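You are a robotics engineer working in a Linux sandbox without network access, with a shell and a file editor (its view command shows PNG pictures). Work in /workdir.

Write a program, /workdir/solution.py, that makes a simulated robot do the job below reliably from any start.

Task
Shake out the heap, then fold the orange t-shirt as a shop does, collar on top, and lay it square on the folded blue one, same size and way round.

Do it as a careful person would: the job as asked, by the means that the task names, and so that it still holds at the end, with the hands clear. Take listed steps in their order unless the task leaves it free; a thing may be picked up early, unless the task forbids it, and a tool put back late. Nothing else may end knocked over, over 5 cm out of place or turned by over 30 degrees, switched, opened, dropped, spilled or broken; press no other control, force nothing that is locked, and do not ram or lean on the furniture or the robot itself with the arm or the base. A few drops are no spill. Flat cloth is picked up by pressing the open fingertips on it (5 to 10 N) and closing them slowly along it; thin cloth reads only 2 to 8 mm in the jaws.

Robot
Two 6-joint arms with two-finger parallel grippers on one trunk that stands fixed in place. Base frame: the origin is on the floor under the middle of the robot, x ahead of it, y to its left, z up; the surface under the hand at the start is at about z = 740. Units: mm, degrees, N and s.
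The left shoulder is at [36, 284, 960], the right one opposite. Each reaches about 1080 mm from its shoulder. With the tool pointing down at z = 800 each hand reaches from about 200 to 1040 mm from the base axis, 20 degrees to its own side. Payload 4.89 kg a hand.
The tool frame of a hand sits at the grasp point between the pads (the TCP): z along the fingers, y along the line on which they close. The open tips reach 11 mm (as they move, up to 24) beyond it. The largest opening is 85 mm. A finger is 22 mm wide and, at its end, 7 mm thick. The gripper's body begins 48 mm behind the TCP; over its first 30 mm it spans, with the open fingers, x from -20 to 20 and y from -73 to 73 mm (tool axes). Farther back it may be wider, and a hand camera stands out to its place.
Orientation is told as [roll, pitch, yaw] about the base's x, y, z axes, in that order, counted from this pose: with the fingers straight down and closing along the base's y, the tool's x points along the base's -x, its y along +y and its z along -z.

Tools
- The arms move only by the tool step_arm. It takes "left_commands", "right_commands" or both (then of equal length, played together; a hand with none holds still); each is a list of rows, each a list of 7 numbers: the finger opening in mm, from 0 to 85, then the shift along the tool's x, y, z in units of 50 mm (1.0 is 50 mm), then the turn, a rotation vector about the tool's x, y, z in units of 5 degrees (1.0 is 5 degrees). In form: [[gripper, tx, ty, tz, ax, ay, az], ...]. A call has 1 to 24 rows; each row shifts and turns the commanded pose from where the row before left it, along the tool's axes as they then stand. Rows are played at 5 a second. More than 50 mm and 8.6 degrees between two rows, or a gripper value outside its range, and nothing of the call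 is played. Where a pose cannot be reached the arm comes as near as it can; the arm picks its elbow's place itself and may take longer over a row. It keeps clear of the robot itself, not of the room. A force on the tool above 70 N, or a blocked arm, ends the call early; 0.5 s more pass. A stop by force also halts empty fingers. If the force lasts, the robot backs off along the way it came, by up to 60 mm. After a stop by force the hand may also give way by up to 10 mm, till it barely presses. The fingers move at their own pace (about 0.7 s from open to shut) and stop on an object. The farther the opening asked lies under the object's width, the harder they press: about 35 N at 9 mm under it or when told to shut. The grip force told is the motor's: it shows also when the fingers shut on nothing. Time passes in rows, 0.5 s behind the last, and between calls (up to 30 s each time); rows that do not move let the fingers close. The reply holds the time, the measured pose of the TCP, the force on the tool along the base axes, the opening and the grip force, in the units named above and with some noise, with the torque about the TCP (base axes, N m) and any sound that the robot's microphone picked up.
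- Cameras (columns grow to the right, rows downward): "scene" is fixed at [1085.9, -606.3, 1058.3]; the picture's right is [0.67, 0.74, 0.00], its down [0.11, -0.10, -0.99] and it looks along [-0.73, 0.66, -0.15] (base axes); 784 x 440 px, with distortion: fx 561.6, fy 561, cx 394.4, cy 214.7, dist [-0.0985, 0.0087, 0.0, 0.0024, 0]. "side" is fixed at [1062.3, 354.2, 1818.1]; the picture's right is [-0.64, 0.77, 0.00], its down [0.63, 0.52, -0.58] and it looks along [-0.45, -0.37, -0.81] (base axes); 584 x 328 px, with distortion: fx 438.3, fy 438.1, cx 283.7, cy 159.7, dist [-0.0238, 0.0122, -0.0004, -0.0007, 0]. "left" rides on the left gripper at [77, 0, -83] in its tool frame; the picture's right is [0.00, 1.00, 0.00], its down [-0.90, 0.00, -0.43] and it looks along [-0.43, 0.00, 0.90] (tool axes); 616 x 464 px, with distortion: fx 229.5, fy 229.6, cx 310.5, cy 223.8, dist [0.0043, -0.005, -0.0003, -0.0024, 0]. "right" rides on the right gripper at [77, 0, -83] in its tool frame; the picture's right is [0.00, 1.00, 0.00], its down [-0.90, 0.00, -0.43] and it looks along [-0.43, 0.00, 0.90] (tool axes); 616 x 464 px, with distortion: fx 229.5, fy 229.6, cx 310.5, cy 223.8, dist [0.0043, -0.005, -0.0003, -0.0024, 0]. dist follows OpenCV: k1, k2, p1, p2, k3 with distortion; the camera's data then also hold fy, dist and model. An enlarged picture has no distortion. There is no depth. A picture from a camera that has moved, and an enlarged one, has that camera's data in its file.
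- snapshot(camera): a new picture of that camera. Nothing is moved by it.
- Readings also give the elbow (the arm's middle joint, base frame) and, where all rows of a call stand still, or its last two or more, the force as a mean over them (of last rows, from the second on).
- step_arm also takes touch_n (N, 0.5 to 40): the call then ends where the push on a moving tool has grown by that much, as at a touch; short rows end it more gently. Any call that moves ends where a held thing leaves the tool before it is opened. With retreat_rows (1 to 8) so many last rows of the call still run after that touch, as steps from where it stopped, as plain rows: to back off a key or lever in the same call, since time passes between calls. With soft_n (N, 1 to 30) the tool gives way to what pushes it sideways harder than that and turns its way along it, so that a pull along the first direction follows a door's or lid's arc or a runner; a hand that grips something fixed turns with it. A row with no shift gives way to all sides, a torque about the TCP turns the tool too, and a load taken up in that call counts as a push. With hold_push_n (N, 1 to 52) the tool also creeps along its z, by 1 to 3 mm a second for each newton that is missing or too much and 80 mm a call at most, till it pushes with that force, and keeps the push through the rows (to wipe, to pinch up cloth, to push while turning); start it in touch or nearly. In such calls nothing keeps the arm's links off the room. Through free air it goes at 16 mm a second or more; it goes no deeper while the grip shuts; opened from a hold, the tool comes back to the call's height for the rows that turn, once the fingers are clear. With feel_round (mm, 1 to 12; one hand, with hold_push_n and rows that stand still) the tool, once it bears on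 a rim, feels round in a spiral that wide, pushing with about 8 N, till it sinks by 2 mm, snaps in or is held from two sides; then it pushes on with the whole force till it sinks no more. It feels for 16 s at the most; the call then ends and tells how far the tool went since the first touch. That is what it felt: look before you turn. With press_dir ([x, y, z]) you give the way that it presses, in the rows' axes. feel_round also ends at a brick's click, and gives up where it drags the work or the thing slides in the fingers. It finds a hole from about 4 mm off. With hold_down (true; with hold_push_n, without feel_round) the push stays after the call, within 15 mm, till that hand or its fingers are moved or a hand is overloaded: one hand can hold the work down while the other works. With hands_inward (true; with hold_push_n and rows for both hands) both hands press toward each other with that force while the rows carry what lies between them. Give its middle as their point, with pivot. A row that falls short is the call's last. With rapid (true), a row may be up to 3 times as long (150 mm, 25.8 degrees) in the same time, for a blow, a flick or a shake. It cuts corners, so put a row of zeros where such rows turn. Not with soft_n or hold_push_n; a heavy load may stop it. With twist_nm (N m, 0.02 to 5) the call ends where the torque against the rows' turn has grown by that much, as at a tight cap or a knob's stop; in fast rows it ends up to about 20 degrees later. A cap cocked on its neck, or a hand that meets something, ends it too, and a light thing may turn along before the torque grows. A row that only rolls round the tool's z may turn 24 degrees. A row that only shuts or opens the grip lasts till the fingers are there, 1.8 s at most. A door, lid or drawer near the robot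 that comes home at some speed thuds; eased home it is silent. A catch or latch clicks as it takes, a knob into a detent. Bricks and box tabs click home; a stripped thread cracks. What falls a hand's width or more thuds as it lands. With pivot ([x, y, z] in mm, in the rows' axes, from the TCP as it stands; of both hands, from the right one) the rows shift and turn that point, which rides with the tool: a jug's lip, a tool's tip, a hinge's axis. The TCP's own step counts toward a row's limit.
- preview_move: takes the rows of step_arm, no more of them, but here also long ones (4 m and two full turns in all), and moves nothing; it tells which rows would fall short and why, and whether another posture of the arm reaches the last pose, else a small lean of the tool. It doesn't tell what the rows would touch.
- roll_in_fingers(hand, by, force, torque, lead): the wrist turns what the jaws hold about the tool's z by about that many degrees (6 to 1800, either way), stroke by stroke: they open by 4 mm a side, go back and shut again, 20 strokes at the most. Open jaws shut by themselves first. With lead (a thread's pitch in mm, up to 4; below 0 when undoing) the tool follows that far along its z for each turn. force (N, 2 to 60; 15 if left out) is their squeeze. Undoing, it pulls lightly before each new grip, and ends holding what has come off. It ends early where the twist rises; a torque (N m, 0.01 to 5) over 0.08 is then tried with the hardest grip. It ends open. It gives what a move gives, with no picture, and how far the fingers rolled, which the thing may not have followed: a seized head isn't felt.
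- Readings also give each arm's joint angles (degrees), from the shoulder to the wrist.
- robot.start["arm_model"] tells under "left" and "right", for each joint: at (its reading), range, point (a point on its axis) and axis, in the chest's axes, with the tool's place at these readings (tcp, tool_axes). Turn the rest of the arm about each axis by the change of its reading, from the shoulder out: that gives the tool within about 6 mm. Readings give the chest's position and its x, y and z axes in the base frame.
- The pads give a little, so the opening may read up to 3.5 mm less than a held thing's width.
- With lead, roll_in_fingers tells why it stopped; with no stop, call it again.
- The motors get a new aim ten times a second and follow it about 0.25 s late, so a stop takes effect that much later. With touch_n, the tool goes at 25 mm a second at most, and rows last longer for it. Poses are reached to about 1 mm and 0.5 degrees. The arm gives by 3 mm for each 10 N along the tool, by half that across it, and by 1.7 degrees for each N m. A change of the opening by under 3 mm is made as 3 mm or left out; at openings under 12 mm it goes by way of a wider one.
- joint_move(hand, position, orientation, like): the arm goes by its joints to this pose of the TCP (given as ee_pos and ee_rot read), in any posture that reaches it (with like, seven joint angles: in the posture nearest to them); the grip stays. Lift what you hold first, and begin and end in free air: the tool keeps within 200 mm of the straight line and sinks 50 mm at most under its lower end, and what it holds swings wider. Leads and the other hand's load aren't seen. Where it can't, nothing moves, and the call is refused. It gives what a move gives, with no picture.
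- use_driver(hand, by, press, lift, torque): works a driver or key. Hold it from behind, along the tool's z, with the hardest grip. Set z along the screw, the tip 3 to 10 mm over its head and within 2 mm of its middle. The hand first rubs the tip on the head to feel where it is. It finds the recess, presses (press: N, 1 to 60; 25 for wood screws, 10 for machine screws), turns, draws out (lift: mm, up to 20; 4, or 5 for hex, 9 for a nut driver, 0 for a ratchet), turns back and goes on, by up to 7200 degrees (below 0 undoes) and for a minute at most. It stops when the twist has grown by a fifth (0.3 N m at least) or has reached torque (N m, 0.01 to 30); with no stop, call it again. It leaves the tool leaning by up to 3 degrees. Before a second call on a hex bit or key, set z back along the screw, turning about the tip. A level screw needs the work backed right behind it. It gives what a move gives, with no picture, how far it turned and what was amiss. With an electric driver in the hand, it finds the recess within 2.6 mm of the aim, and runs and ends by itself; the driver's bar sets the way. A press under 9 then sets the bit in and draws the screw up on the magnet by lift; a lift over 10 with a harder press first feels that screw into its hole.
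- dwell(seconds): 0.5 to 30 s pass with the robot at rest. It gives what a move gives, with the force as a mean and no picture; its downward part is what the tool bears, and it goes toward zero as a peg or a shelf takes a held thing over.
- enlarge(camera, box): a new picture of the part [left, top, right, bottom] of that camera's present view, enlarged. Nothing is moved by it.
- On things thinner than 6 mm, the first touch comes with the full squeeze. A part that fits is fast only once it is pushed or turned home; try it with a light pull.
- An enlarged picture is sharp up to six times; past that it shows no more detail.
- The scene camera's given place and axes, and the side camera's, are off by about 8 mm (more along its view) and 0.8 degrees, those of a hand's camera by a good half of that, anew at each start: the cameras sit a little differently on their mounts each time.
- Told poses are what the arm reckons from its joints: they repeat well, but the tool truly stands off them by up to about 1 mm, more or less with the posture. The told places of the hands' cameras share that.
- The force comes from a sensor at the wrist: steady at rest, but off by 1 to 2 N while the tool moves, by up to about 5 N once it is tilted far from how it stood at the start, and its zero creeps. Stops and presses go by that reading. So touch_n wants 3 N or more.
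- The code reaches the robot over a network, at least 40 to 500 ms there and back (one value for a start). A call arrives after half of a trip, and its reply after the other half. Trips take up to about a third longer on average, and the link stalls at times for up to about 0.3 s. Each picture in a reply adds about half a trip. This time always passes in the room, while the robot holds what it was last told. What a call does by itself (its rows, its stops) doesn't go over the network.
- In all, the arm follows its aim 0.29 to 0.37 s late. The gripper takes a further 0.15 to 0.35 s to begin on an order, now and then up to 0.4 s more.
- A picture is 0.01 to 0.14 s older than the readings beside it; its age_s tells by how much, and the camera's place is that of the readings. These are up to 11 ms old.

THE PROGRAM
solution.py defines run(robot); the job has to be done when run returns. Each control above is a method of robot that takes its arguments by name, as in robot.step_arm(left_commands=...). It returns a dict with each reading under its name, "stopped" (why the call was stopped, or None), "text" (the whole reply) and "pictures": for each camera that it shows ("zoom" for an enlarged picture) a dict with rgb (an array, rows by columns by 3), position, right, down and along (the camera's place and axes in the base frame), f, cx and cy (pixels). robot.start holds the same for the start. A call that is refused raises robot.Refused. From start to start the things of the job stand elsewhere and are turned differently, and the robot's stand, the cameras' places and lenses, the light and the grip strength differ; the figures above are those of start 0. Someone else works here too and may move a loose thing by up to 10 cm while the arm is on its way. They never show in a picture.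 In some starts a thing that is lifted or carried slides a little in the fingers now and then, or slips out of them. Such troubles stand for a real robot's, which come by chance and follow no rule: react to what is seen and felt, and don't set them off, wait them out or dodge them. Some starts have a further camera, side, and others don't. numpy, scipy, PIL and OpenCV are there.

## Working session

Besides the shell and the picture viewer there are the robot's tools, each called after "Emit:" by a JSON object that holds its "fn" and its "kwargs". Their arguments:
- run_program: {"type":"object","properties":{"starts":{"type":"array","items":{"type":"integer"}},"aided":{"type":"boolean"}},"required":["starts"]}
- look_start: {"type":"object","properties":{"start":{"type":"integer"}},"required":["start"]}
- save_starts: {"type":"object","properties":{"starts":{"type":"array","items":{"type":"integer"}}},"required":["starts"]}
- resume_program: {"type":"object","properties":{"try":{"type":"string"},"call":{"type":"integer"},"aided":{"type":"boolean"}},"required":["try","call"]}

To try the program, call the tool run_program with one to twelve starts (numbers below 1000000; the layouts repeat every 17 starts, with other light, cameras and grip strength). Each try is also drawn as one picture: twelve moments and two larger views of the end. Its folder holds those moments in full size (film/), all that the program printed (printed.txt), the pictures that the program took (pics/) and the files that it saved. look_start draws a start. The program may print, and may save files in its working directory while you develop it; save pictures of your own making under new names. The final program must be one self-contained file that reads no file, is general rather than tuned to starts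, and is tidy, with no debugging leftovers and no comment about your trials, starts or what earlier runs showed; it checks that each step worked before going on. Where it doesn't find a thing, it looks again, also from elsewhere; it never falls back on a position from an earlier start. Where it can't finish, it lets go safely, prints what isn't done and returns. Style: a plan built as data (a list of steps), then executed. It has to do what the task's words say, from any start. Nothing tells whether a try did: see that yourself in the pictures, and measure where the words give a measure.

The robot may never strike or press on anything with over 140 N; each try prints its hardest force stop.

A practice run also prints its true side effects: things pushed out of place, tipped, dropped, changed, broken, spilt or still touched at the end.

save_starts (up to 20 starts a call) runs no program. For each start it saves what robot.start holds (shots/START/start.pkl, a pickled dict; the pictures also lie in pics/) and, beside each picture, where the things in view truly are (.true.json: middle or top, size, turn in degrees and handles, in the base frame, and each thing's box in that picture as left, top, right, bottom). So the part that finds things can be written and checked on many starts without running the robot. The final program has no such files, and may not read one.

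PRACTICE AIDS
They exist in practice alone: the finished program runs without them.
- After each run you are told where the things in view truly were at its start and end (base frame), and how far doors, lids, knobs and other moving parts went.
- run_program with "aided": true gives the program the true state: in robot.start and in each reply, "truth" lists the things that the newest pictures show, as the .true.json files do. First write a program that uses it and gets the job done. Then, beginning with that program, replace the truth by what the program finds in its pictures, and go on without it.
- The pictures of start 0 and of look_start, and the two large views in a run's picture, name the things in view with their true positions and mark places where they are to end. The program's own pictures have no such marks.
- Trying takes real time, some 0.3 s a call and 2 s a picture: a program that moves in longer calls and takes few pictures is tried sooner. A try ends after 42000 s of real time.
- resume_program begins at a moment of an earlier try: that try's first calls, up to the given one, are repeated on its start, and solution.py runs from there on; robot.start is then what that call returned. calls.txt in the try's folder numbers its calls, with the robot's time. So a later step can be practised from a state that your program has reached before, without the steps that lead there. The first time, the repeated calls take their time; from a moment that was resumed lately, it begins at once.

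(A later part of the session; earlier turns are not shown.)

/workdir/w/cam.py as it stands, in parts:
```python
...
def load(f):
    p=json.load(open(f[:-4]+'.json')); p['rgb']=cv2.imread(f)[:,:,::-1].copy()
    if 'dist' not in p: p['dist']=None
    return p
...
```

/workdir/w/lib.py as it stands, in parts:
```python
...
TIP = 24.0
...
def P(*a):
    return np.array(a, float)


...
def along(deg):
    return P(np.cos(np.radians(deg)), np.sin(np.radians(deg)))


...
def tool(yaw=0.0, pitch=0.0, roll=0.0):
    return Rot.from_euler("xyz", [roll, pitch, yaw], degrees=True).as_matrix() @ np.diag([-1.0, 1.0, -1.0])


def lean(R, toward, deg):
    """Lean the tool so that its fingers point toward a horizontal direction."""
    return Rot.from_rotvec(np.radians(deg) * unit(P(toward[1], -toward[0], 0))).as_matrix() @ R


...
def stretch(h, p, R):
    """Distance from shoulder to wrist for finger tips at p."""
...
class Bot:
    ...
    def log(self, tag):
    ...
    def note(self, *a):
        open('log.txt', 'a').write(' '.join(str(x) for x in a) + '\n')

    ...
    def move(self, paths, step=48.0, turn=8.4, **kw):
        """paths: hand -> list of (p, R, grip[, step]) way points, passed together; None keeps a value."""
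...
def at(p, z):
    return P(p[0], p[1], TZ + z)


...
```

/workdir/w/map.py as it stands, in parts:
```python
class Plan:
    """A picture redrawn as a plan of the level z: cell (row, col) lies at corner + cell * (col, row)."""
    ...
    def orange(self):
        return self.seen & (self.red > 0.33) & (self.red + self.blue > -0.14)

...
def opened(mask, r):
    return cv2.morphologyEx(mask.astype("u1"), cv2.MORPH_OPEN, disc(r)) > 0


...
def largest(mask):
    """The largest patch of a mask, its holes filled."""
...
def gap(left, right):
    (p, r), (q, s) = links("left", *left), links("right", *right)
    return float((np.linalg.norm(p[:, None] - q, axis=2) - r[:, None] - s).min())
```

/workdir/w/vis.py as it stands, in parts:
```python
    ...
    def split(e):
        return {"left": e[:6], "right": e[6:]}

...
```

```bash
cd /workdir; cat > w/looks.py <<'E'
import sys,glob,pickle
for f in ('lib','vis','map'): exec(open(f'/workdir/w/{f}.py').read())
# usage: looks.py run size first last span [starts..]: one row per start
run=sys.argv[1]; N=int(sys.argv[2]); a,z=int(sys.argv[3]),int(sys.argv[4]); span=float(sys.argv[5]); only=sys.argv[6:]
rows=[]
for d in sorted(glob.glob(f'/workdir/runs/{run}_*'),key=lambda d:int(d.split('start')[-1])):
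    s=d.split('start')[-1]
    if only and s not in only: continue
    ims=[]
    for i,p in list(enumerate(pickle.load(open(d+'/looks.pkl','rb'))))[a:z or None]:
        pl=Plan(p,(700,-100),800,5.,755.); m=largest(opened(pl.orange(),1))
        if not m.any(): m=pl.seen
        q=pl.xy[m]; c=(q.min(0)+q.max(0))/2
        pl=Plan(p,c,span/2,span/N/1.5,755.)
        im=cv2.resize(np.ascontiguousarray(pl.rgb.transpose(1,0,2)[::-1,::-1]),(N,N),interpolation=cv2.INTER_AREA)
        cv2.putText(im,f'{s}:{i}',(2,14),0,.5,(255,255,0),1); ims.append(im)
    if ims: rows.append(ims)
n=max(map(len,rows)); rows=[r+[np.zeros((N,N,3),'u1')]*(n-len(r)) for r in rows]
img=np.hstack([np.vstack(r) for r in rows]) if n<=len(rows) else np.vstack([np.hstack(r) for r in rows])
cv2.imwrite('/workdir/w/o.jpg',img[:,:,::-1],[1,90])
E
python3 w/looks.py 008 300 2 7 520; grep -h -A0 '!!' runs/008*/log.txt | cut -c1-300
```

```text
!! time_s: 95.3
--
!! time_s: 96.3
--
!! time_s: 99.0
--
!! time_s: 97.7
```

View /workdir/w/o.jpg

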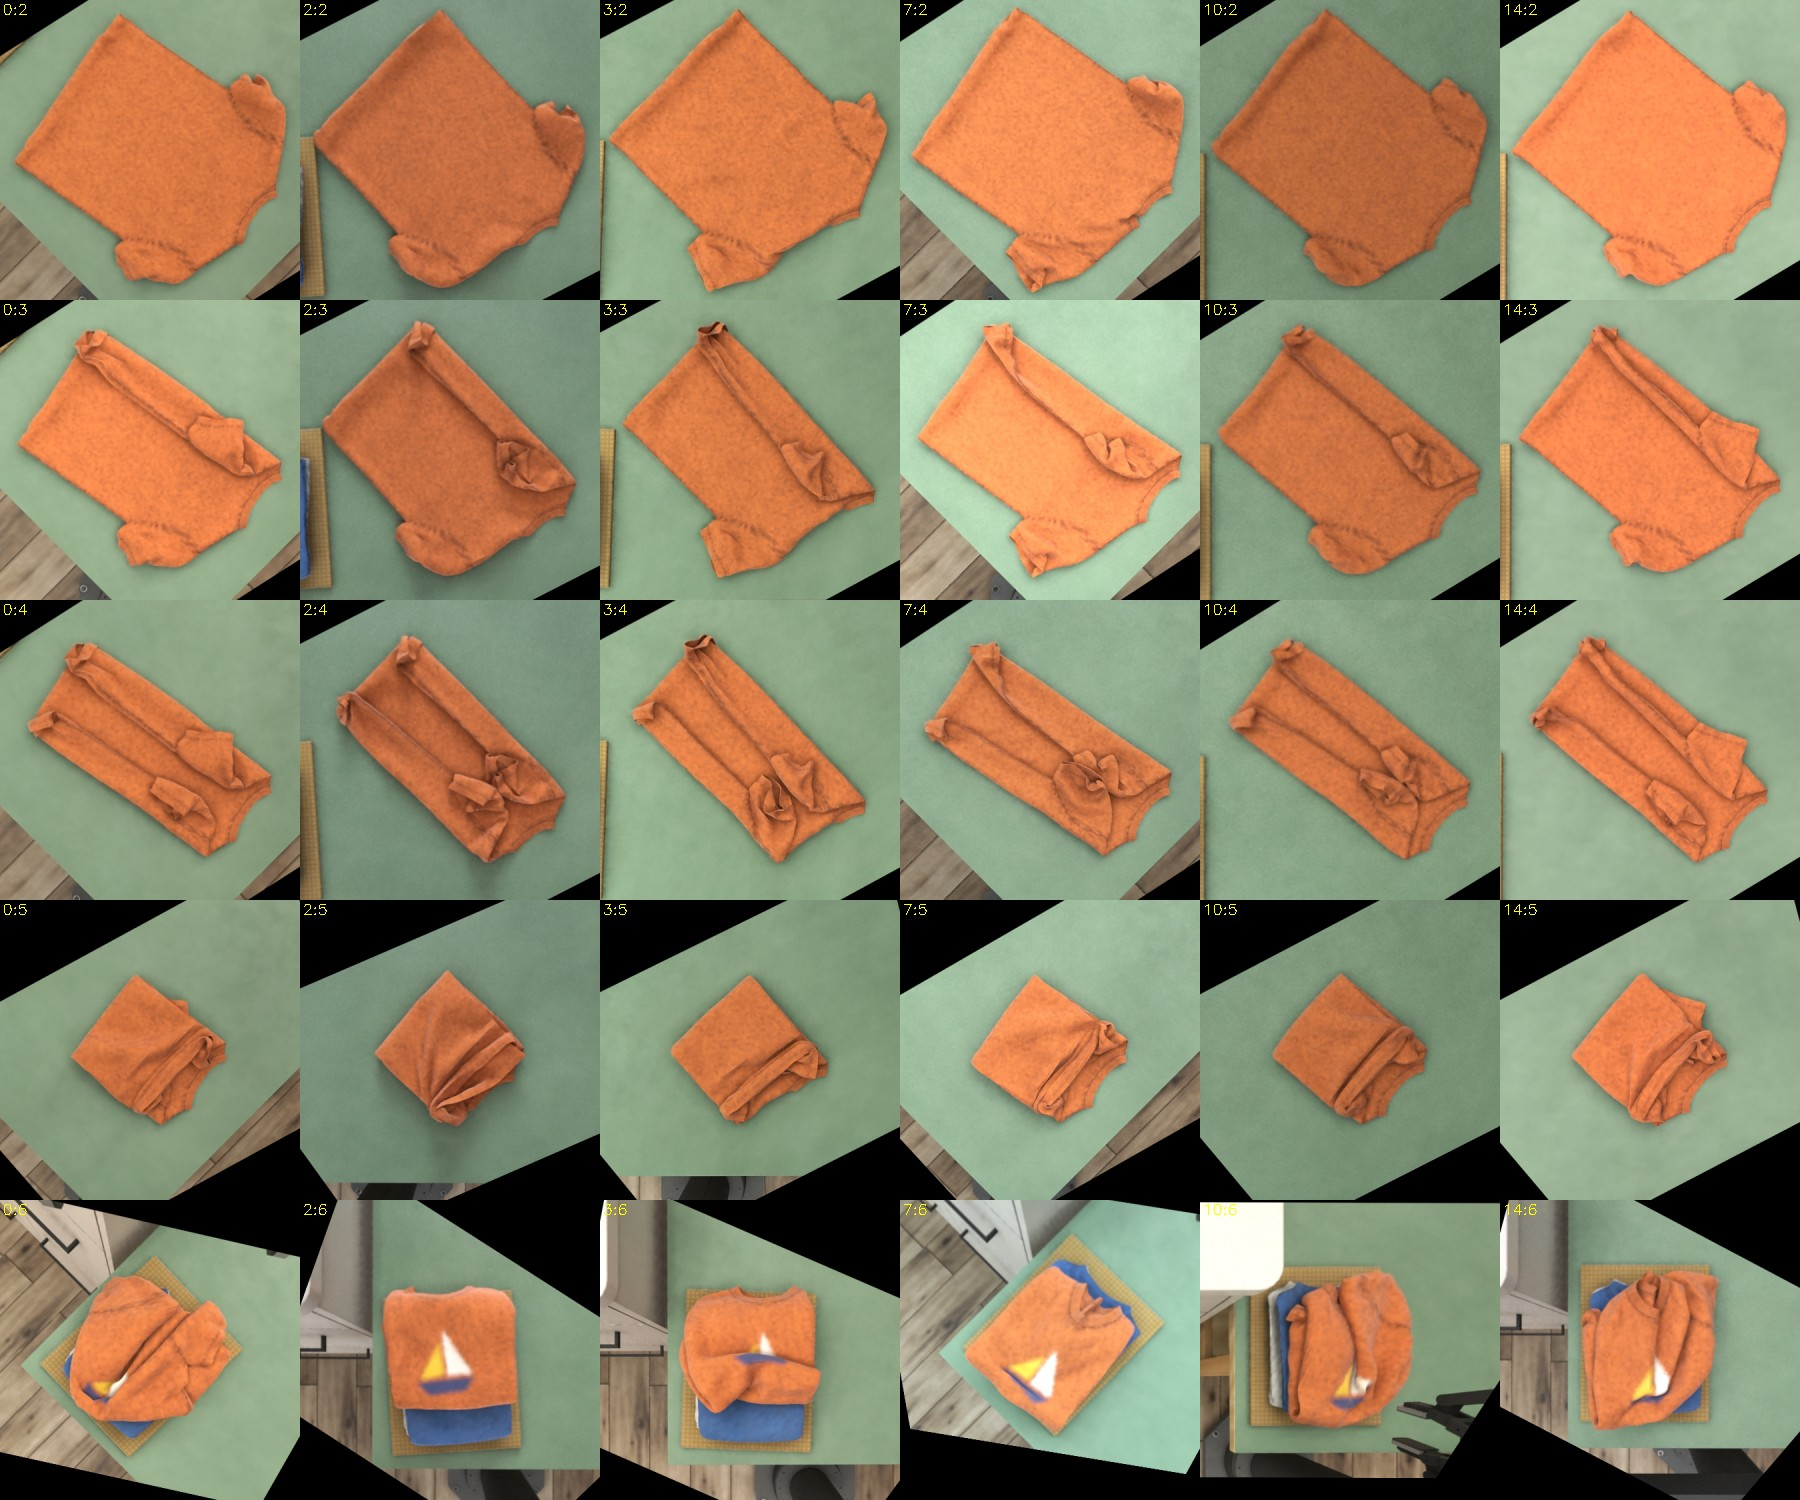

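```bash
cd /workdir; grep -v '^    T' runs/008_start2/log.txt | cut -c1-260 | tail -52; for s in 0 7 3 10 14; do echo == $s; grep -A1 -E '^\[down|^\[lifted' runs/008_start$s/log.txt | grep '^    l'; grep -A1 -E '^\[pinch' runs/008_start$s/log.txt | grep '^    l' | tail -2;  grep extent runs/008_start$s/log.txt | tail -4 | head -2; done
```

```text
[pinch] wall 309 t 32.6 
    l [534, 39, 744] [0, 0, -44] F [0, 0, 12] w 3.3 38.8    r [736, -157, 743] [0, 0, 136] F [1, 0, 9] w 3.3 38.8
[lay2] wall 646 t 42.8 
    l [607, 87, 830] [-30, 0, -45] F [0, -2, -1] w 27.9 0.1    r [807, -113, 829] [21, 4, 134] F [-1, 0, 1] w 27.9 0.1
[look] wall 655 t 45.1 
    l [420, 601, 1160] [0, 0, 0] F [0, -1, 0] w 85.1 0.1    r [605, -137, 1265] [0, 6, 27] F [0, 0, 0] w 85.1 0.1
   frame [688. -30.] 45 ab [[0, 145], [0, -145], [-274, -181], [-270, 184], [-385, 16]]
   extent a -400.0 18.0 b [(-390, -52, -13), (-330, -173, 194), (-270, -193, 213), (-210, -146, 177), (-150, -147, 173), (-90, -149, 171), (-30, -152, 170)]
   sleeve 194.80132002234967 176.80132002234967 301.9047228296581
[pinch] wall 745 t 50.4 
    l [776, -149, 743] [2, 0, -135] F [-1, 1, 7] w 2.4 39.0    r [599, -367, 743] [0, 0, 45] F [-6, 3, 25] w 2.9 39.0
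[over] wall 890 t 54.5 
    l [699, -72, 825] [40, 0, -135] F [-1, 0, -2] w 27.9 0.0    r [479, -247, 825] [-40, 0, 45] F [-3, 0, 0] w 27.5 0.0
[look] wall 916 t 57.1 
    l [421, 600, 1160] [0, 0, 0] F [0, 0, 0] w 85.1 0.1    r [605, -137, 1265] [0, 6, 27] F [-1, 0, 0] w 85.1 0.0
   frame [660. -12.] 39 ab [[0, 103], [0, -103], [-256, -85], [-272, 119], [-372, -60]]
   extent a -399.0 23.0 b [(-390, -51, -18), (-330, -95, 187), (-270, -96, 208), (-210, -96, 195), (-150, -98, 166), (-90, -99, 163), (-30, -99, 162)]
   sleeve 213.25141899096738 195.25141899096738 304.9223910123283
[pinch] wall 990 t 61.5 
    l [572, 57, 743] [1, 0, -135] F [2, -1, 12] w 3.5 38.8    r [337, -106, 743] [0, 0, 45] F [2, -2, 12] w 2.4 38.4
[over] wall 1160 t 65.9 
    l [647, -19, 831] [-33, 1, -135] F [0, 0, 0] w 28.4 0.1    r [481, -254, 831] [40, 0, 45] F [0, -2, 1] w 28.4 0.1
[look] wall 1177 t 68.4 
    l [420, 600, 1160] [0, 0, 0] F [0, 0, 0] w 84.7 0.1    r [605, -137, 1265] [0, 6, 27] F [0, 0, 0] w 85.1 0.0
   frame [682. -28.] 33 ab [[0, 72], [0, -72], [-253, -83], [-262, -36], [-373, -70]]
   extent a -398.0 29.0 b [(-390, -47, -20), (-330, -94, 97), (-270, -95, 98), (-210, -96, 98), (-150, -96, 100), (-90, -96, 102), (-30, -96, 99)]
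   extent a -398.0 29.0 b [(-390, -47, -20), (-330, -94, 97), (-270, -95, 98), (-210, -96, 98), (-150, -96, 100), (-90, -96, 102), (-30, -96, 99)]
[pinch] wall 1255 t 72.7 
    l [650, 19, 747] [0, -16, -45] F [0, -1, 10] w 4.4 38.9    r [737, -69, 748] [0, -16, 135] F [0, -2, 11] w 3.5 38.1
[over] wall 1475 t 78.1 
    l [404, -210, 846] [21, -15, -51] F [-1, 1, -1] w 27.9 0.0    r [505, -312, 846] [-21, -15, 140] F [1, 0, 0] w 27.5 0.0
[look] wall 1520 t 80.8 
    l [420, 600, 1159] [0, 0, 0] F [0, 0, 0] w 85.1 0.1    r [544, -206, 1104] [0, 7, 24] F [0, 0, 0] w 85.1 0.0
   frame [ 431. -270.] 59 ab [[0, 75], [0, -75], [84, -61], [95, -17], [-19, 1]]
   extent a -383.0 -168.0 b [(-330, -97, 101), (-270, -98, 95), (-210, -96, 96)]
[down] wall 1558 t 84.6 
    l [520, -120, 748] [0, -18, -45] F [0, 0, 4] w 50.4 0.7    r [598, -199, 748] [0, -18, 135] F [0, 0, 4] w 50.4 0.1
[pinch] wall 1729 t 87.9 
    l [521, -122, 751] [0, -18, -45] F [-1, -2, 10] w 5.9 38.5    r [598, -199, 749] [0, -18, 135] F [0, 0, 11] w 7.3 34.9
[lifted] wall 1883 t 91.6 
    l [385, -256, 1033] [0, -18, -45] F [0, 0, -2] w 5.5 38.7    r [462, -333, 1038] [0, -18, 135] F [0, -1, 0] w 6.8 34.1
[over] wall 2062 t 97.1 
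    l [463, 249, 926] [36, -14, -95] F [0, 1, -2] w 5.5 38.8    r [474, 140, 928] [-36, -15, 106] F [0, 0, 0] w 6.4 33.1
!! time_s: 99.0
left_ee_pos: [421.9, 253.0, 920.5]
left_ee_rot: ["left hand out of reach, approached as far as the arm can: row 1 (row 1: the arm would meet the robot's body; short by 4.0 mm and 0.0 degrees)"]
[laid] wall 2131 t 99.0 
    l [436, 247, 902] [38, -14, -96] F [-1, 1, -2] w 5.5 38.9    r [445, 138, 901] [-38, -15, 106] F [0, 0, 0] w 6.4 33.2
[look] wall 2202 t 101.7 
    l [481, 158, 1075] [0, 8, -32] F [0, 0, 0] w 84.7 0.0    r [416, -600, 1162] [0, 0, 0] F [0, 0, 0] w 85.1 0.0
   frame [544. 210.] -177 ab [[0, -78], [0, 78], [67, 37], [62, -16], [-19, -1]]
   extent a -257.0 -65.0 b [(-210, -101, 100), (-150, -100, 95), (-90, -97, 92)]
== 0
    l [568, -98, 745] [0, 0, -36] F [0, 0, 0] w 50.4 0.6    r [421, -601, 1159] [0, 0, 0] F [0, 0, 0] w 85.2 0.0
    l [454, -251, 1035] [0, 0, -36] F [1, 0, -1] w 7.2 5.9    r [421, -601, 1159] [0, 0, 0] F [1, 0, 0] w 85.2 0.1
    l [625, 94, 749] [0, -16, -36] F [-1, -1, 16] w 2.0 35.1    r [724, 21, 748] [0, -16, 144] F [-1, -1, 9] w 5.6 34.7
    l [568, -99, 745] [0, 0, -36] F [0, 0, 10] w 7.6 8.6    r [421, -601, 1159] [0, 0, 0] F [0, 0, 0] w 85.2 0.1
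   extent a -396.0 37.0 b [(-390, -69, 51), (-330, -88, 95), (-270, -102, 94), (-210, -92, 95), (-150, -92, 98), (-90, -91, 100), (-30, -88, 100)]
   extent a -396.0 37.0 b [(-390, -69, 51), (-330, -88, 95), (-270, -102, 94), (-210, -92, 95), (-150, -92, 98), (-90, -91, 100), (-30, -88, 100)]
== 7
    l [569, -66, 744] [0, 0, -35] F [0, -1, 2] w 50.0 0.9    r [420, -598, 1161] [0, 0, 0] F [0, 0, 1] w 85.1 0.0
    l [461, -222, 1036] [0, 0, -34] F [1, 0, -1] w 5.9 24.6    r [420, -598, 1161] [0, 0, 0] F [0, 0, 1] w 85.1 0.0
    l [630, 118, 748] [0, -16, -35] F [2, -2, 11] w 2.9 36.0    r [731, 48, 748] [0, -16, 145] F [-1, -2, 12] w 5.9 36.0
    l [570, -68, 745] [0, 0, -35] F [-1, -2, 10] w 5.9 24.7    r [420, -598, 1161] [0, 0, 0] F [0, 0, 1] w 85.1 0.1
   extent a -393.0 40.0 b [(-390, -62, 46), (-330, -89, 97), (-270, -87, 98), (-210, -87, 98), (-150, -88, 101), (-90, -89, 102), (-30, -88, 101)]
   extent a -393.0 40.0 b [(-390, -62, 46), (-330, -89, 97), (-270, -87, 98), (-210, -87, 98), (-150, -88, 101), (-90, -89, 102), (-30, -88, 101)]
== 3
    l [555, -79, 748] [0, -18, -46] F [0, 0, 3] w 50.4 1.0    r [629, -158, 748] [0, -18, 133] F [1, 1, 3] w 50.4 0.8
    l [415, -210, 1034] [0, -18, -47] F [1, -1, -1] w 6.8 37.2    r [490, -290, 1035] [0, -18, 133] F [1, 1, -2] w 4.7 42.6
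    l [684, 58, 748] [0, -16, -47] F [0, 0, 9] w 2.2 42.4    r [768, -33, 747] [0, -16, 133] F [-1, 0, 10] w 4.3 42.4
    l [555, -81, 750] [0, -18, -47] F [0, -2, 11] w 7.6 39.8    r [630, -157, 749] [0, -18, 133] F [2, 2, 10] w 5.0 42.5
   extent a -391.0 41.0 b [(-390, -75, -66), (-330, -91, 98), (-270, -90, 96), (-210, -90, 95), (-150, -90, 100), (-90, -90, 102), (-30, -87, 104)]
   extent a -391.0 41.0 b [(-390, -75, -66), (-330, -91, 98), (-270, -90, 96), (-210, -90, 95), (-150, -90, 100), (-90, -90, 102), (-30, -87, 104)]
== 10
    l [419, 600, 1160] [0, 0, 0] F [-1, -1, -1] w 85.3 0.1    r [551, -113, 745] [0, 0, 141] F [0, 0, 2] w 50.5 0.3
    l [420, 600, 1160] [0, 0, 0] F [0, 0, -1] w 85.3 0.1    r [430, -263, 1035] [0, 0, 141] F [0, 0, -1] w 4.3 32.4
    l [617, 69, 749] [0, -16, -39] F [-3, -4, 15] w 3.2 33.1    r [716, -8, 747] [0, -15, 141] F [0, 0, 8] w 4.9 32.8
    l [419, 600, 1160] [0, 0, 0] F [-1, -1, -1] w 85.3 0.1    r [552, -114, 744] [0, 0, 141] F [0, -1, 10] w 4.3 33.4
   extent a -395.0 42.0 b [(-390, -58, 58), (-330, -88, 95), (-270, -90, 92), (-210, -91, 92), (-150, -93, 97), (-90, -93, 98), (-30, -90, 100)]
   extent a -395.0 42.0 b [(-390, -58, 58), (-330, -88, 95), (-270, -90, 92), (-210, -91, 92), (-150, -93, 97), (-90, -93, 98), (-30, -90, 100)]
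== 14
    l [545, -125, 745] [0, 0, -40] F [0, 0, 1] w 49.9 0.1    r [420, -599, 1159] [0, 0, 0] F [0, 0, 1] w 85.2 0.0
    l [421, -271, 1035] [0, 1, -41] F [0, 0, 0] w 4.3 31.3    r [420, -600, 1159] [0, 0, 0] F [0, 0, 0] w 85.2 0.1
    l [620, 61, 749] [0, -16, -41] F [0, 1, 11] w 3.6 32.1    r [714, -19, 747] [0, -16, 139] F [-2, -2, 9] w 4.0 31.7
    l [547, -126, 744] [0, 0, -41] F [-1, -2, 10] w 6.5 12.0    r [420, -600, 1159] [0, 0, 0] F [0, 0, 1] w 85.2 0.0
   extent a -399.0 34.0 b [(-390, -77, 51), (-330, -91, 93), (-270, -116, 92), (-210, -96, 93), (-150, -96, 95), (-90, -95, 96), (-30, -92, 96)]
   extent a -399.0 34.0 b [(-390, -77, 51), (-330, -91, 93), (-270, -116, 92), (-210, -96, 93), (-150, -96, 95), (-90, -95, 96), (-30, -92, 96)]
```

```bash
cd /workdir; python3 - <<'E'
import glob,sys,json
sys.path.insert(0,'w')
from cam import *
rows=[]
for s in (0,7,2,10):
    fs=[f for f in sorted(glob.glob(f'runs/008_start{s}/pics/*_scene.png'))[1:]]+sorted(glob.glob(f'runs/008_start{s}/pics/*_side.png'))[1:3]
    ims=[]
    for f in fs:
        im=cv2.imread(f); q=np.log(cv2.blur(im,(3,3)).astype(float)+8); a=q[...,2]-q[...,1]; b=q[...,0]-q[...,1]
        m=((a>.4)&(a+b>-.05)).astype('u1'); n,l,st,ce=cv2.connectedComponentsWithStats(m)
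        c=ce[1+np.argmax(st[1:,4])] if n>1 else (200,200)
        r=110 if 'scene' in f else 70
        ims.append(cv2.resize(cv2.getRectSubPix(im,(2*r,2*r),tuple(map(float,c))),(300,300),interpolation=cv2.INTER_CUBIC))
    rows.append(np.hstack(ims))
cv2.imwrite('w/o.jpg',np.vstack(rows))
E
```

```text
(no output)
```

View /workdir/w/o.jpg

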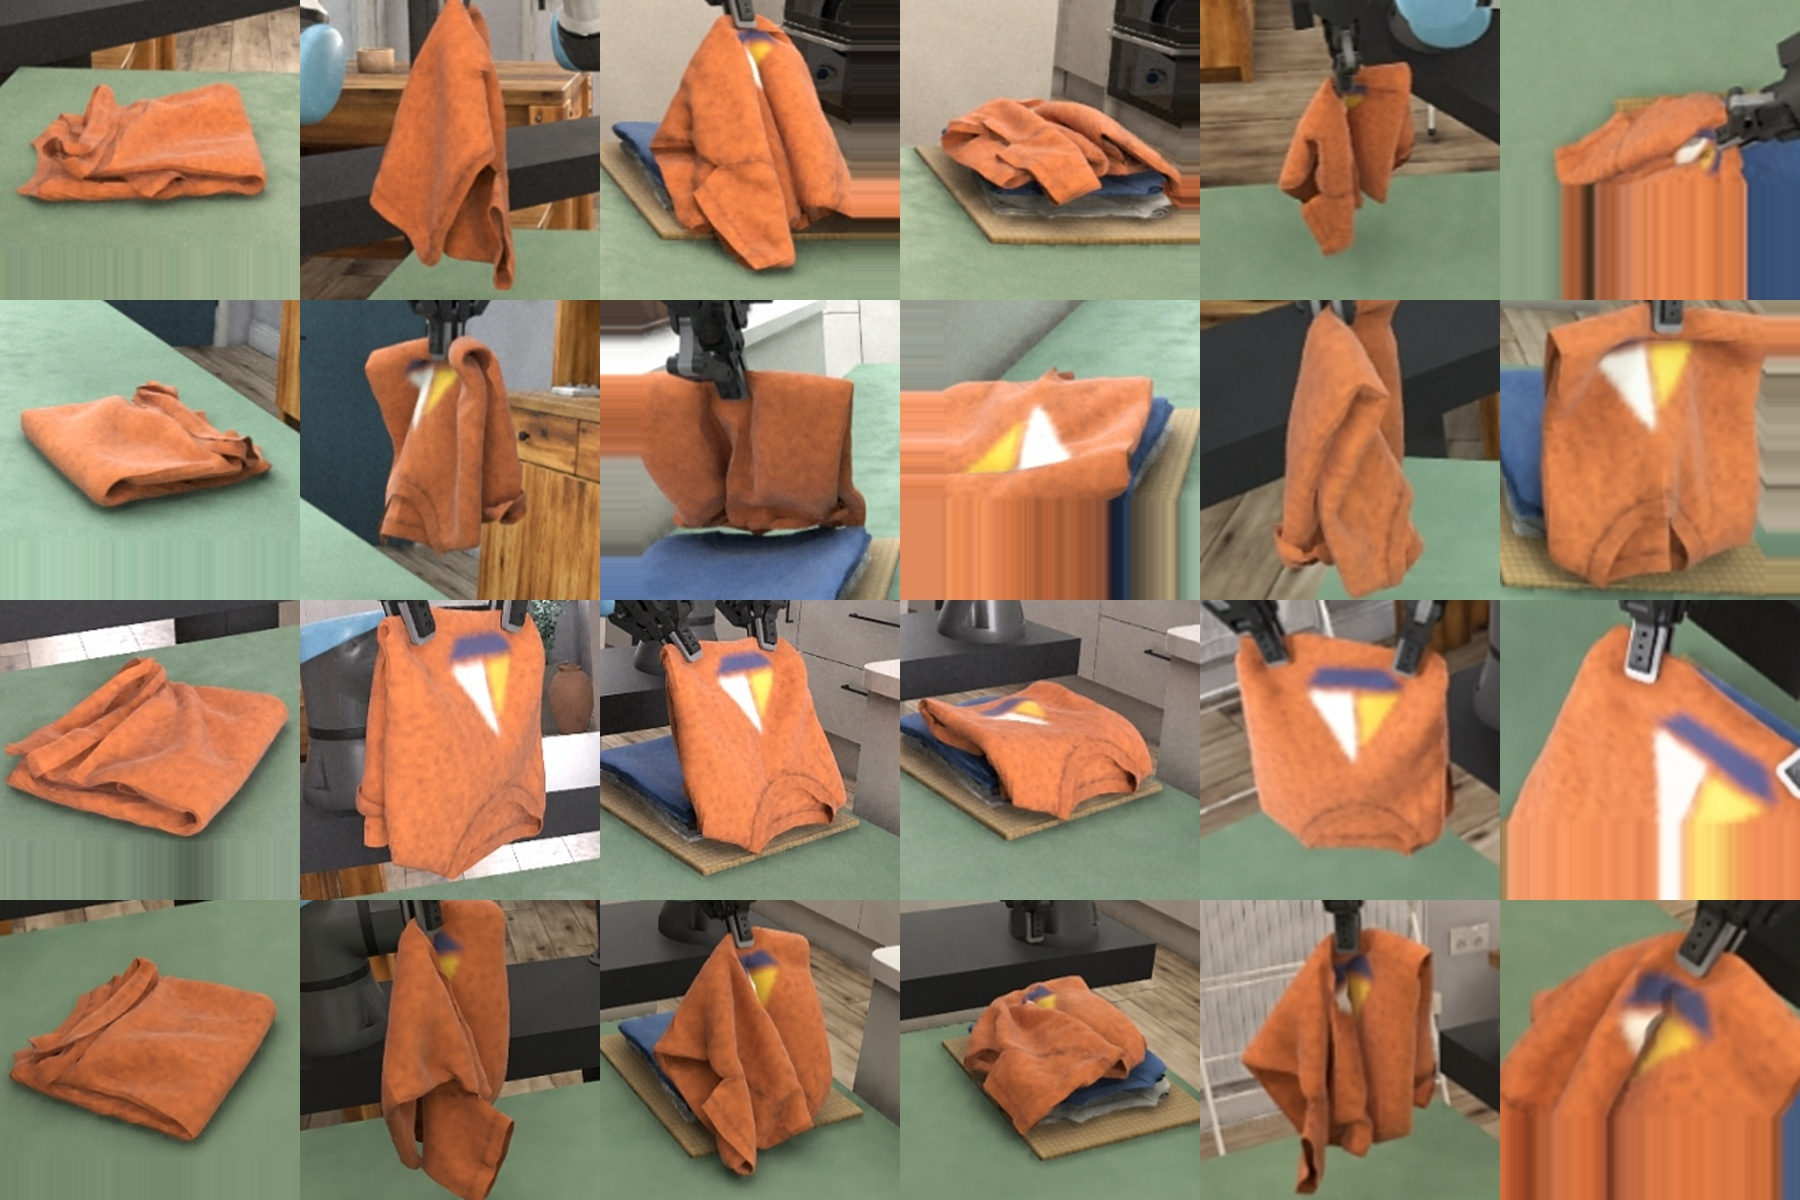

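```bash
cd /workdir; for s in 0 7 3 10 14 2; do echo $s $(grep -A2 '^\[look' runs/008_start$s/log.txt | grep '^    T' | sed 's/.*top //' | tr '\n' ' '); done; python3 - <<'E'
for f in ('lib','vis','map'): exec(open(f'/workdir/w/{f}.py').read())
for s,(x,y,a) in {0:(786,262,-45),1:(830,360,-44),5:(902,322,-45),6:(872,254,-47),7:(837,290,-43),12:(860,323,-40),16:(877,389,-44)}.items():
    d=along(a); f=along(a+90); out=[]
    for k,z in ((190,240),(40,190),(-102,66)):
        p=at(P(x,y)+k*d-68*f,z)
        r=[(round(stretch('right',p,lean(tool(a+90),f,t))),t) for t in range(0,80,2)]
        ok=[t for v,t in r if v<808]
        out.append((min(r),ok[:1]))
    print(s,out)
E
python3 - <<'E'
import cv2,glob,numpy as np
a=cv2.imread(sorted(glob.glob('/workdir/runs/008_start7/pics/*zoom.png'))[-1]); b=cv2.imread(sorted(glob.glob('/workdir/runs/008_start10/pics/*zoom.png'))[4]); c=cv2.imread(sorted(glob.glob('/workdir/runs/008_start0/pics/*zoom.png'))[4])
cv2.imwrite('/workdir/w/o.jpg',np.hstack([cv2.resize(i,(600,560)) for i in (a,b,c)]))
E
```

```text
0 851.0 774.0 768.0 777.0 781.0 786.0 841.0
7 851.0 775.0 778.0 780.0 783.0 788.0 838.0
3 851.0 773.0 768.0 792.0 791.0 787.0 851.0
10 851.0 770.0 770.0 778.0 782.0 790.0 832.0
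14 851.0 773.0 773.0 779.0 793.0 797.0 842.0
2 851.0 772.0 773.0 780.0 788.0 795.0 829.0
0 [((663, 70), [18]), ((634, 66), [10]), ((648, 58), [6])]
1 [((757, 68), [42]), ((735, 66), [32]), ((750, 60), [30])]
5 [((796, 68), [56]), ((764, 68), [42]), ((770, 58), [36])]
6 [((729, 66), [34]), ((696, 66), [24]), ((704, 58), [18])]
7 [((732, 68), [34]), ((695, 66), [24]), ((698, 60), [16])]
12 [((783, 66), [50]), ((739, 64), [34]), ((732, 60), [26])]
16 [((813, 68), []), ((790, 66), [52]), ((802, 60), [52])]
```

View /workdir/w/o.jpg

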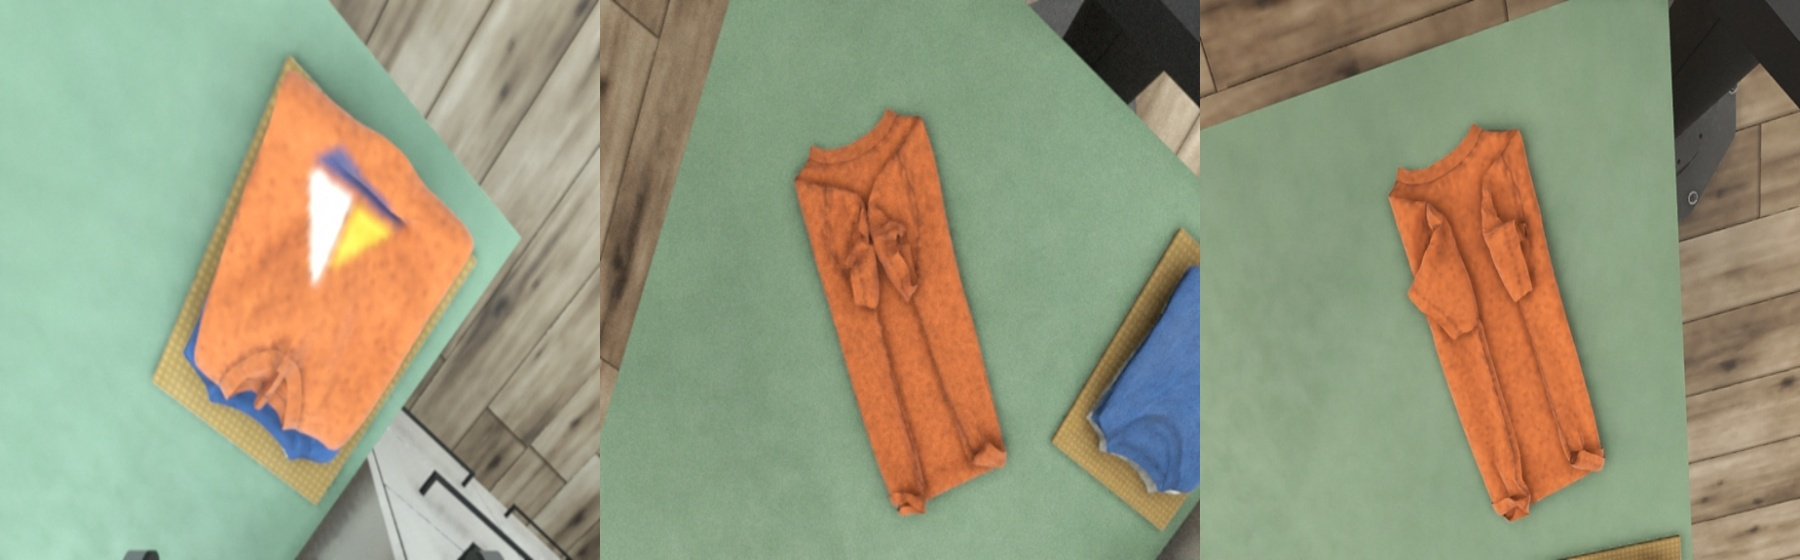

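```bash
cd /workdir; cat > w/t4.py <<'E'
import sys,glob,pickle,re
for f in ('lib','vis','map'): exec(open(f'/workdir/w/{f}.py').read())
rows=[]
for s in (10,14,3):
    L=pickle.load(open(f'runs/008_start{s}/looks.pkl','rb'))
    txt=open(f'runs/008_start{s}/log.txt').read()
    T=[eval(m) for m in re.findall(r'\[look\].*\n.*\n    T (\[\[.*\]\]) neck',txt)]
    ims=[]
    for i,k in ((0,2),(0,3),(1,0),(2,0),(3,0),(4,1),(2,2)):
        c=np.array(T[i][k][:2],float)
        pl=Plan(L[i],c,65,0.5,745.); im=pl.rgb.copy()
        for q in T[i]: cv2.circle(im,tuple(((np.array(q[:2])-pl.corner)*2).astype(int).tolist()),3,(0,0,255),-1)
        ims.append(np.ascontiguousarray(im.transpose(1,0,2)[::-1,::-1]))
    rows.append(np.hstack(ims)); print(T[2])
cv2.imwrite('w/o.jpg',np.vstack(rows)[:,:,::-1])
E
python3 w/t4.py
```

```text
[[539, 115, 742], [783, -82, 741], [619, -305, 744], [339, -84, 741]]
[[541, 118, 742], [782, -90, 742], [625, -311, 747], [352, -93, 749]]
[[613, 111, 742], [831, -120, 742], [671, -333, 748], [365, -63, 752]]
```

View /workdir/w/o.jpg

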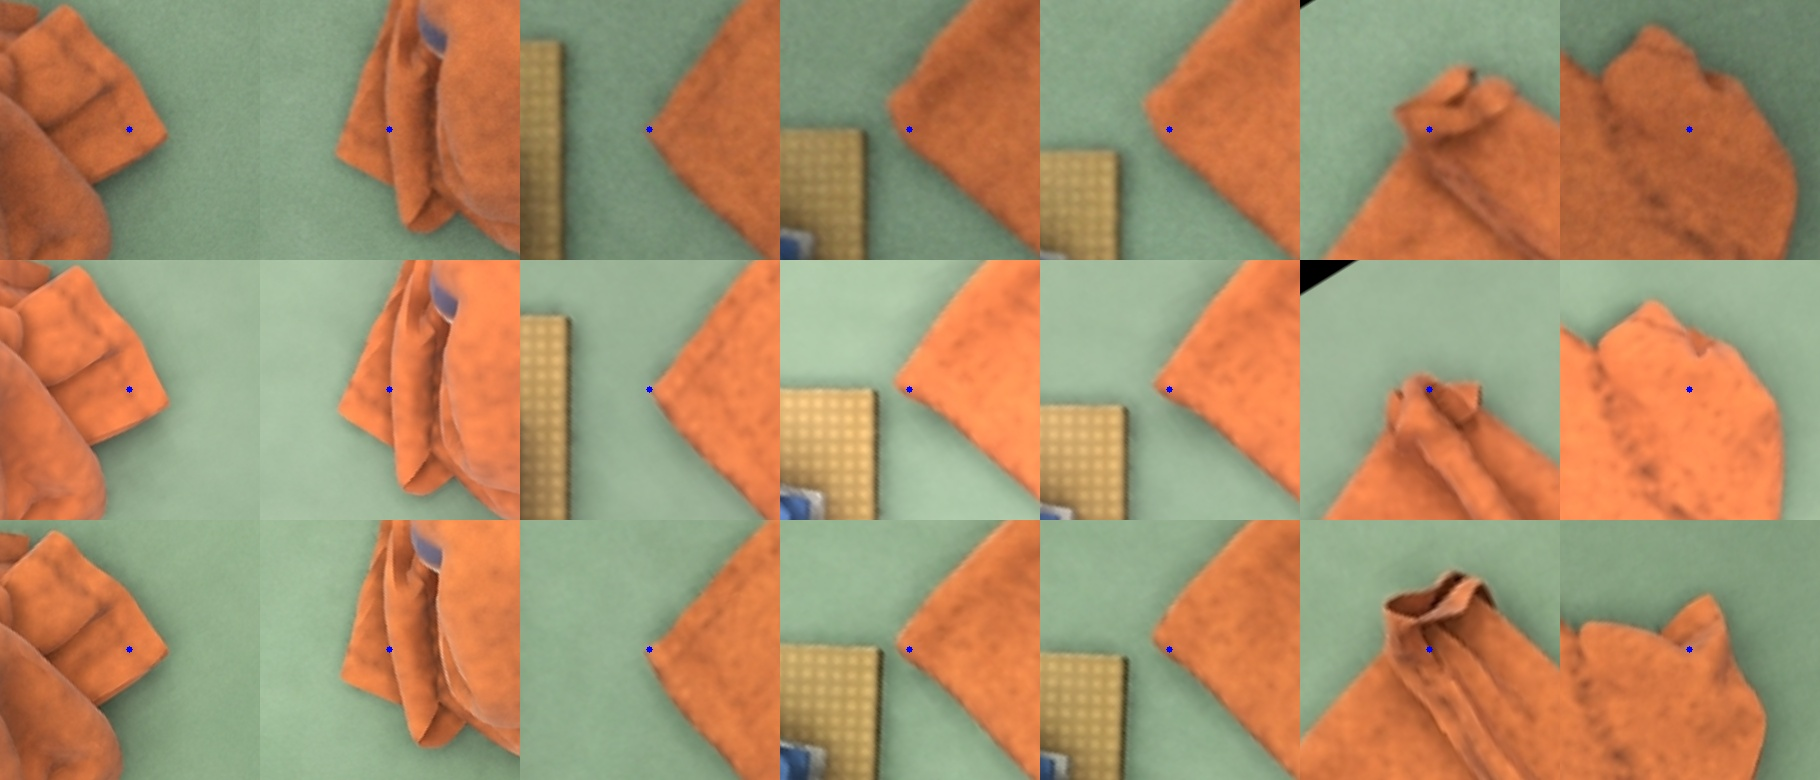

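```bash
cd /workdir; python3 w/looks.py 008 480 0 2 380 0 2 7 10
```

```text
(no output)
```

View /workdir/w/o.jpg

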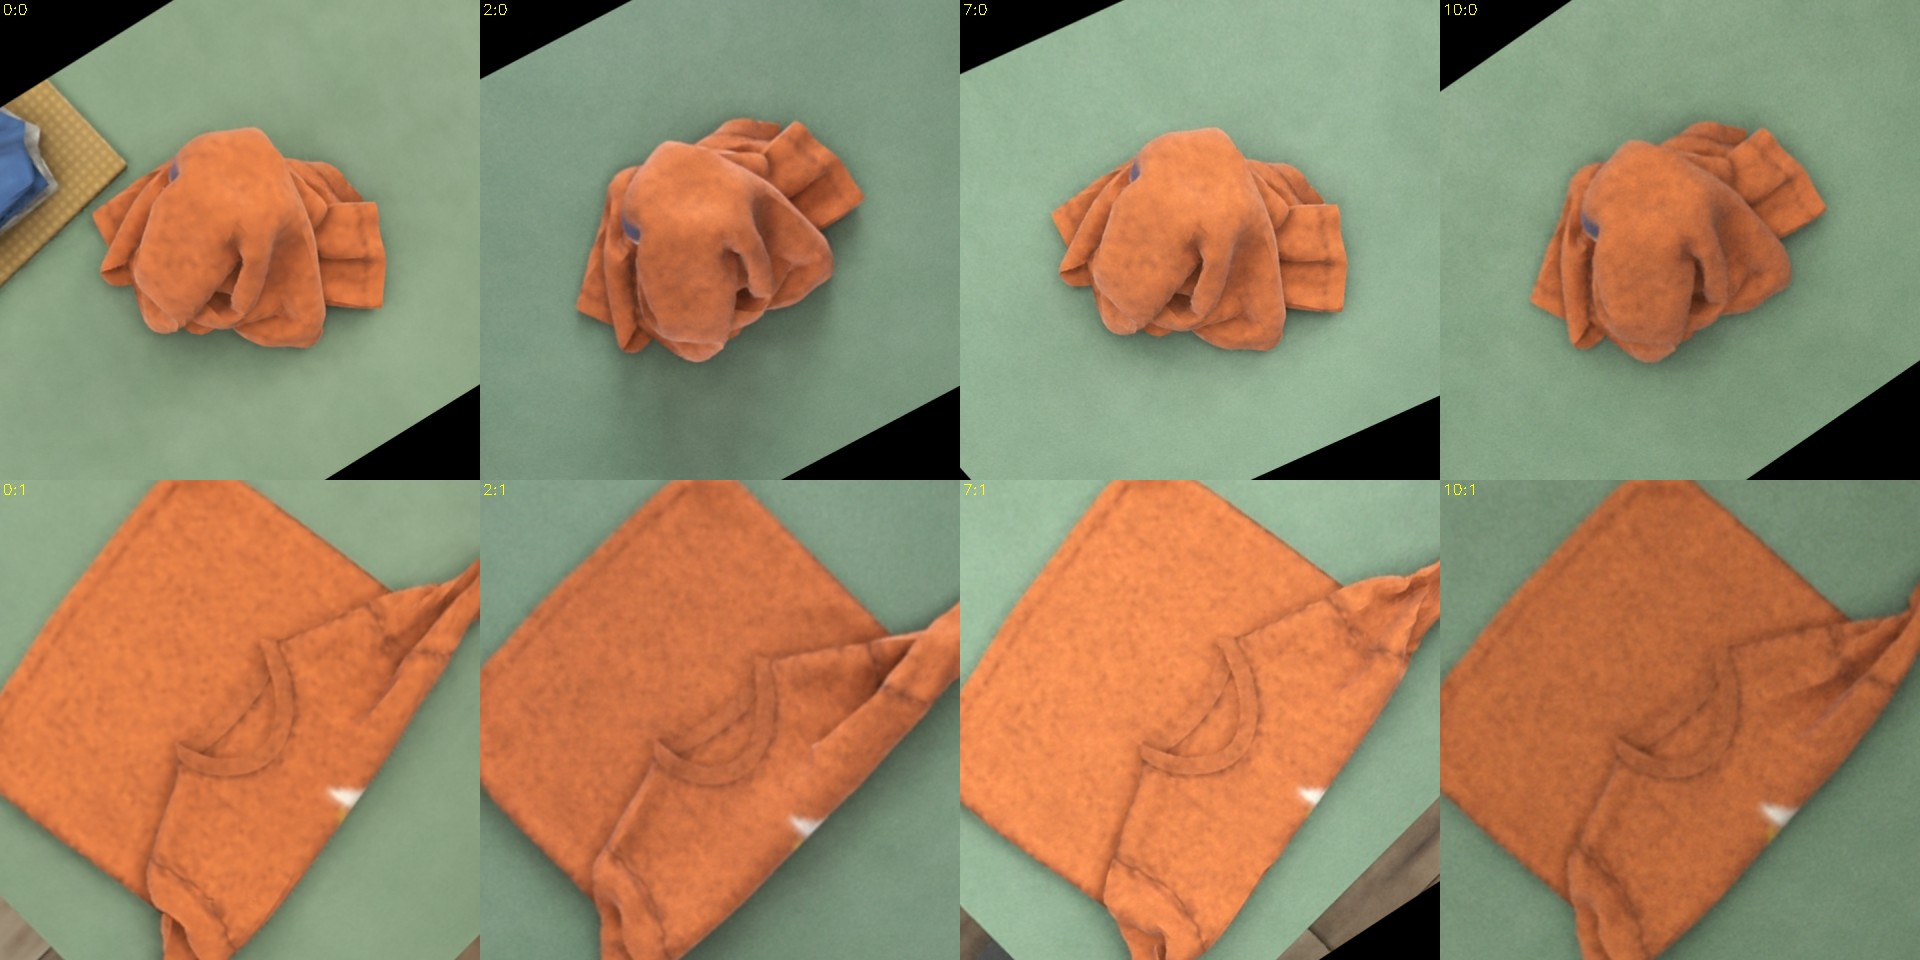

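```bash
cd /workdir; cat > w/e9p.py <<'E'

SIDE = {"left": 1, "right": -1}
def pose(c, hd, z, y, toe, roll, s):
    return at(c + s * y * along(hd + 90), z), lean(lean(tool(hd - 90 * s), along(hd - 90 * s), toe), along(hd), roll)
def prev(b, goal):
    rows = {}
    for h, (q, S) in goal.items():
        p, R = b.aim[h]
        rows[h + '_commands'] = [[85., *map(float, R.T @ (q - TIP * S[:, 2] - p + TIP * R[:, 2]) / 50), *map(float, Rot.from_matrix(R.T @ S).as_rotvec(degrees=True) / 5)]]
    return b.robot.preview_move(**rows)
def run(robot):
    b = Bot(robot)
    b.move({h: [(*pose(P(560, 100), 0, 300, 90, 20, 0, s), 85)] for h, s in SIDE.items()}, step=140, rapid=True); b.log('a')
    first = True
    for c in (P(270, 245), P(293, 245), P(327, 182), P(372, 242), P(313, 95), P(367, -54)):
        for tl, tr in ((0, 25), (12, 12), (25, 0), (40, -10), (-15, 40), (0, 10)):
            out = []
            for roll in (-10, 0, 10, 20, 30):
                g = {'left': pose(c, 0, 66, 64, tl, roll, 1), 'right': pose(c, 0, 66, 64, tr, roll, -1)}
                r = prev(b, g)
                if first: b.note({k: v for k, v in r.items() if k != 'truth'}); first = False
                t = r['text']
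                out.append(f"{roll}:g{gap(g['left'], g['right']):.0f}:" + ('ok' if 'short' not in t else '|'.join(l[:1] + l[l.find('(') + 7:l.find('(') + 60] for l in t.split('\n') if 'would fall short' in l)))
            b.note(c, tl, tr, out)
    b.move({h: [(*pose(P(750, 100), -44, 300, 90, 0 if s > 0 else 30, 0, s), 85)] for h, s in SIDE.items()}, step=140, rapid=True); b.log('b')
    for k in (0, 10, 15, 20, 25, 30):
        for toe in (50, 56, 62, 68):
            c = P(877, 389) - 102 * along(-44) + k * along(46)
            g = {'left': pose(c, -44, 66, 64, 0, 0, 1), 'right': pose(c, -44, 66, 64, toe, 0, -1)}
            b.note(k, toe, round(stretch('right', *g['right'])), prev(b, g)['text'].replace('\n', ' ')[:230])
E
cat w/lib.py w/vis.py w/map.py w/e9p.py > solution.py
```

```text
(no output)
```

Emit:
{"fn": "run_program", "kwargs": {"starts": [10]}}

```text
start 10: the program ran to its end; ended at 43 s after 206 calls; force stops 0; side effects: none; picture: runs/009_start10/film.png
truly, at the start (base frame, mm): orange t-shirt middle [556.0, -78.0, 772.0], its own corners (two of the hem, then the upper outer ends) [[477.0, -65.0, 741.0], [550.0, -73.0, 741.0], [583.0, -185.0, 741.0], [518.0, 9.0, 741.0]], the middle of its top edge [633.0, -117.0, 745.0], 21% lying open; folded blue t-shirt middle [395.0, 245.0, 779.0], turned -89.0 degrees; folded white t-shirt middle [405.0, 249.0, 758.0], turned -91.0 degrees; wicker mat middle [400.0, 250.0, 744.0], turned -90.0 degrees; coffee mill crank middle [870.0, 496.0, 1023.0], turned to -0.0 degrees (shut 0.0, open 360.0)
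truly, at the end (base frame, mm): orange t-shirt middle [556.0, -78.0, 772.0], its own corners (two of the hem, then the upper outer ends) [[477.0, -65.0, 741.0], [550.0, -73.0, 741.0], [583.0, -185.0, 741.0], [518.0, 9.0, 741.0]], the middle of its top edge [633.0, -117.0, 745.0], 21% lying open; coffee mill crank middle [870.0, 496.0, 1023.0], turned to -0.0 degrees (shut 0.0, open 360.0); coffee beans jar middle [1050.0, 490.0, 960.0], turned -90.0 degrees; coffee mill middle [870.0, 588.0, 1025.0], turned -90.0 degrees; grounds drawer middle [848.0, 590.0, 947.0], slid to 0.0 (shut 0.0, open 85.0)
truly, parts that move: coffee mill crank turns from 0 (shut) to 360 (open) degrees: -0 at the start, -0 to -0 on the way, -0 at the end; grounds drawer slides from 0 (shut) to 85 (open) mm: 0 at the start, 0 to 0 on the way, 0 at the end
```

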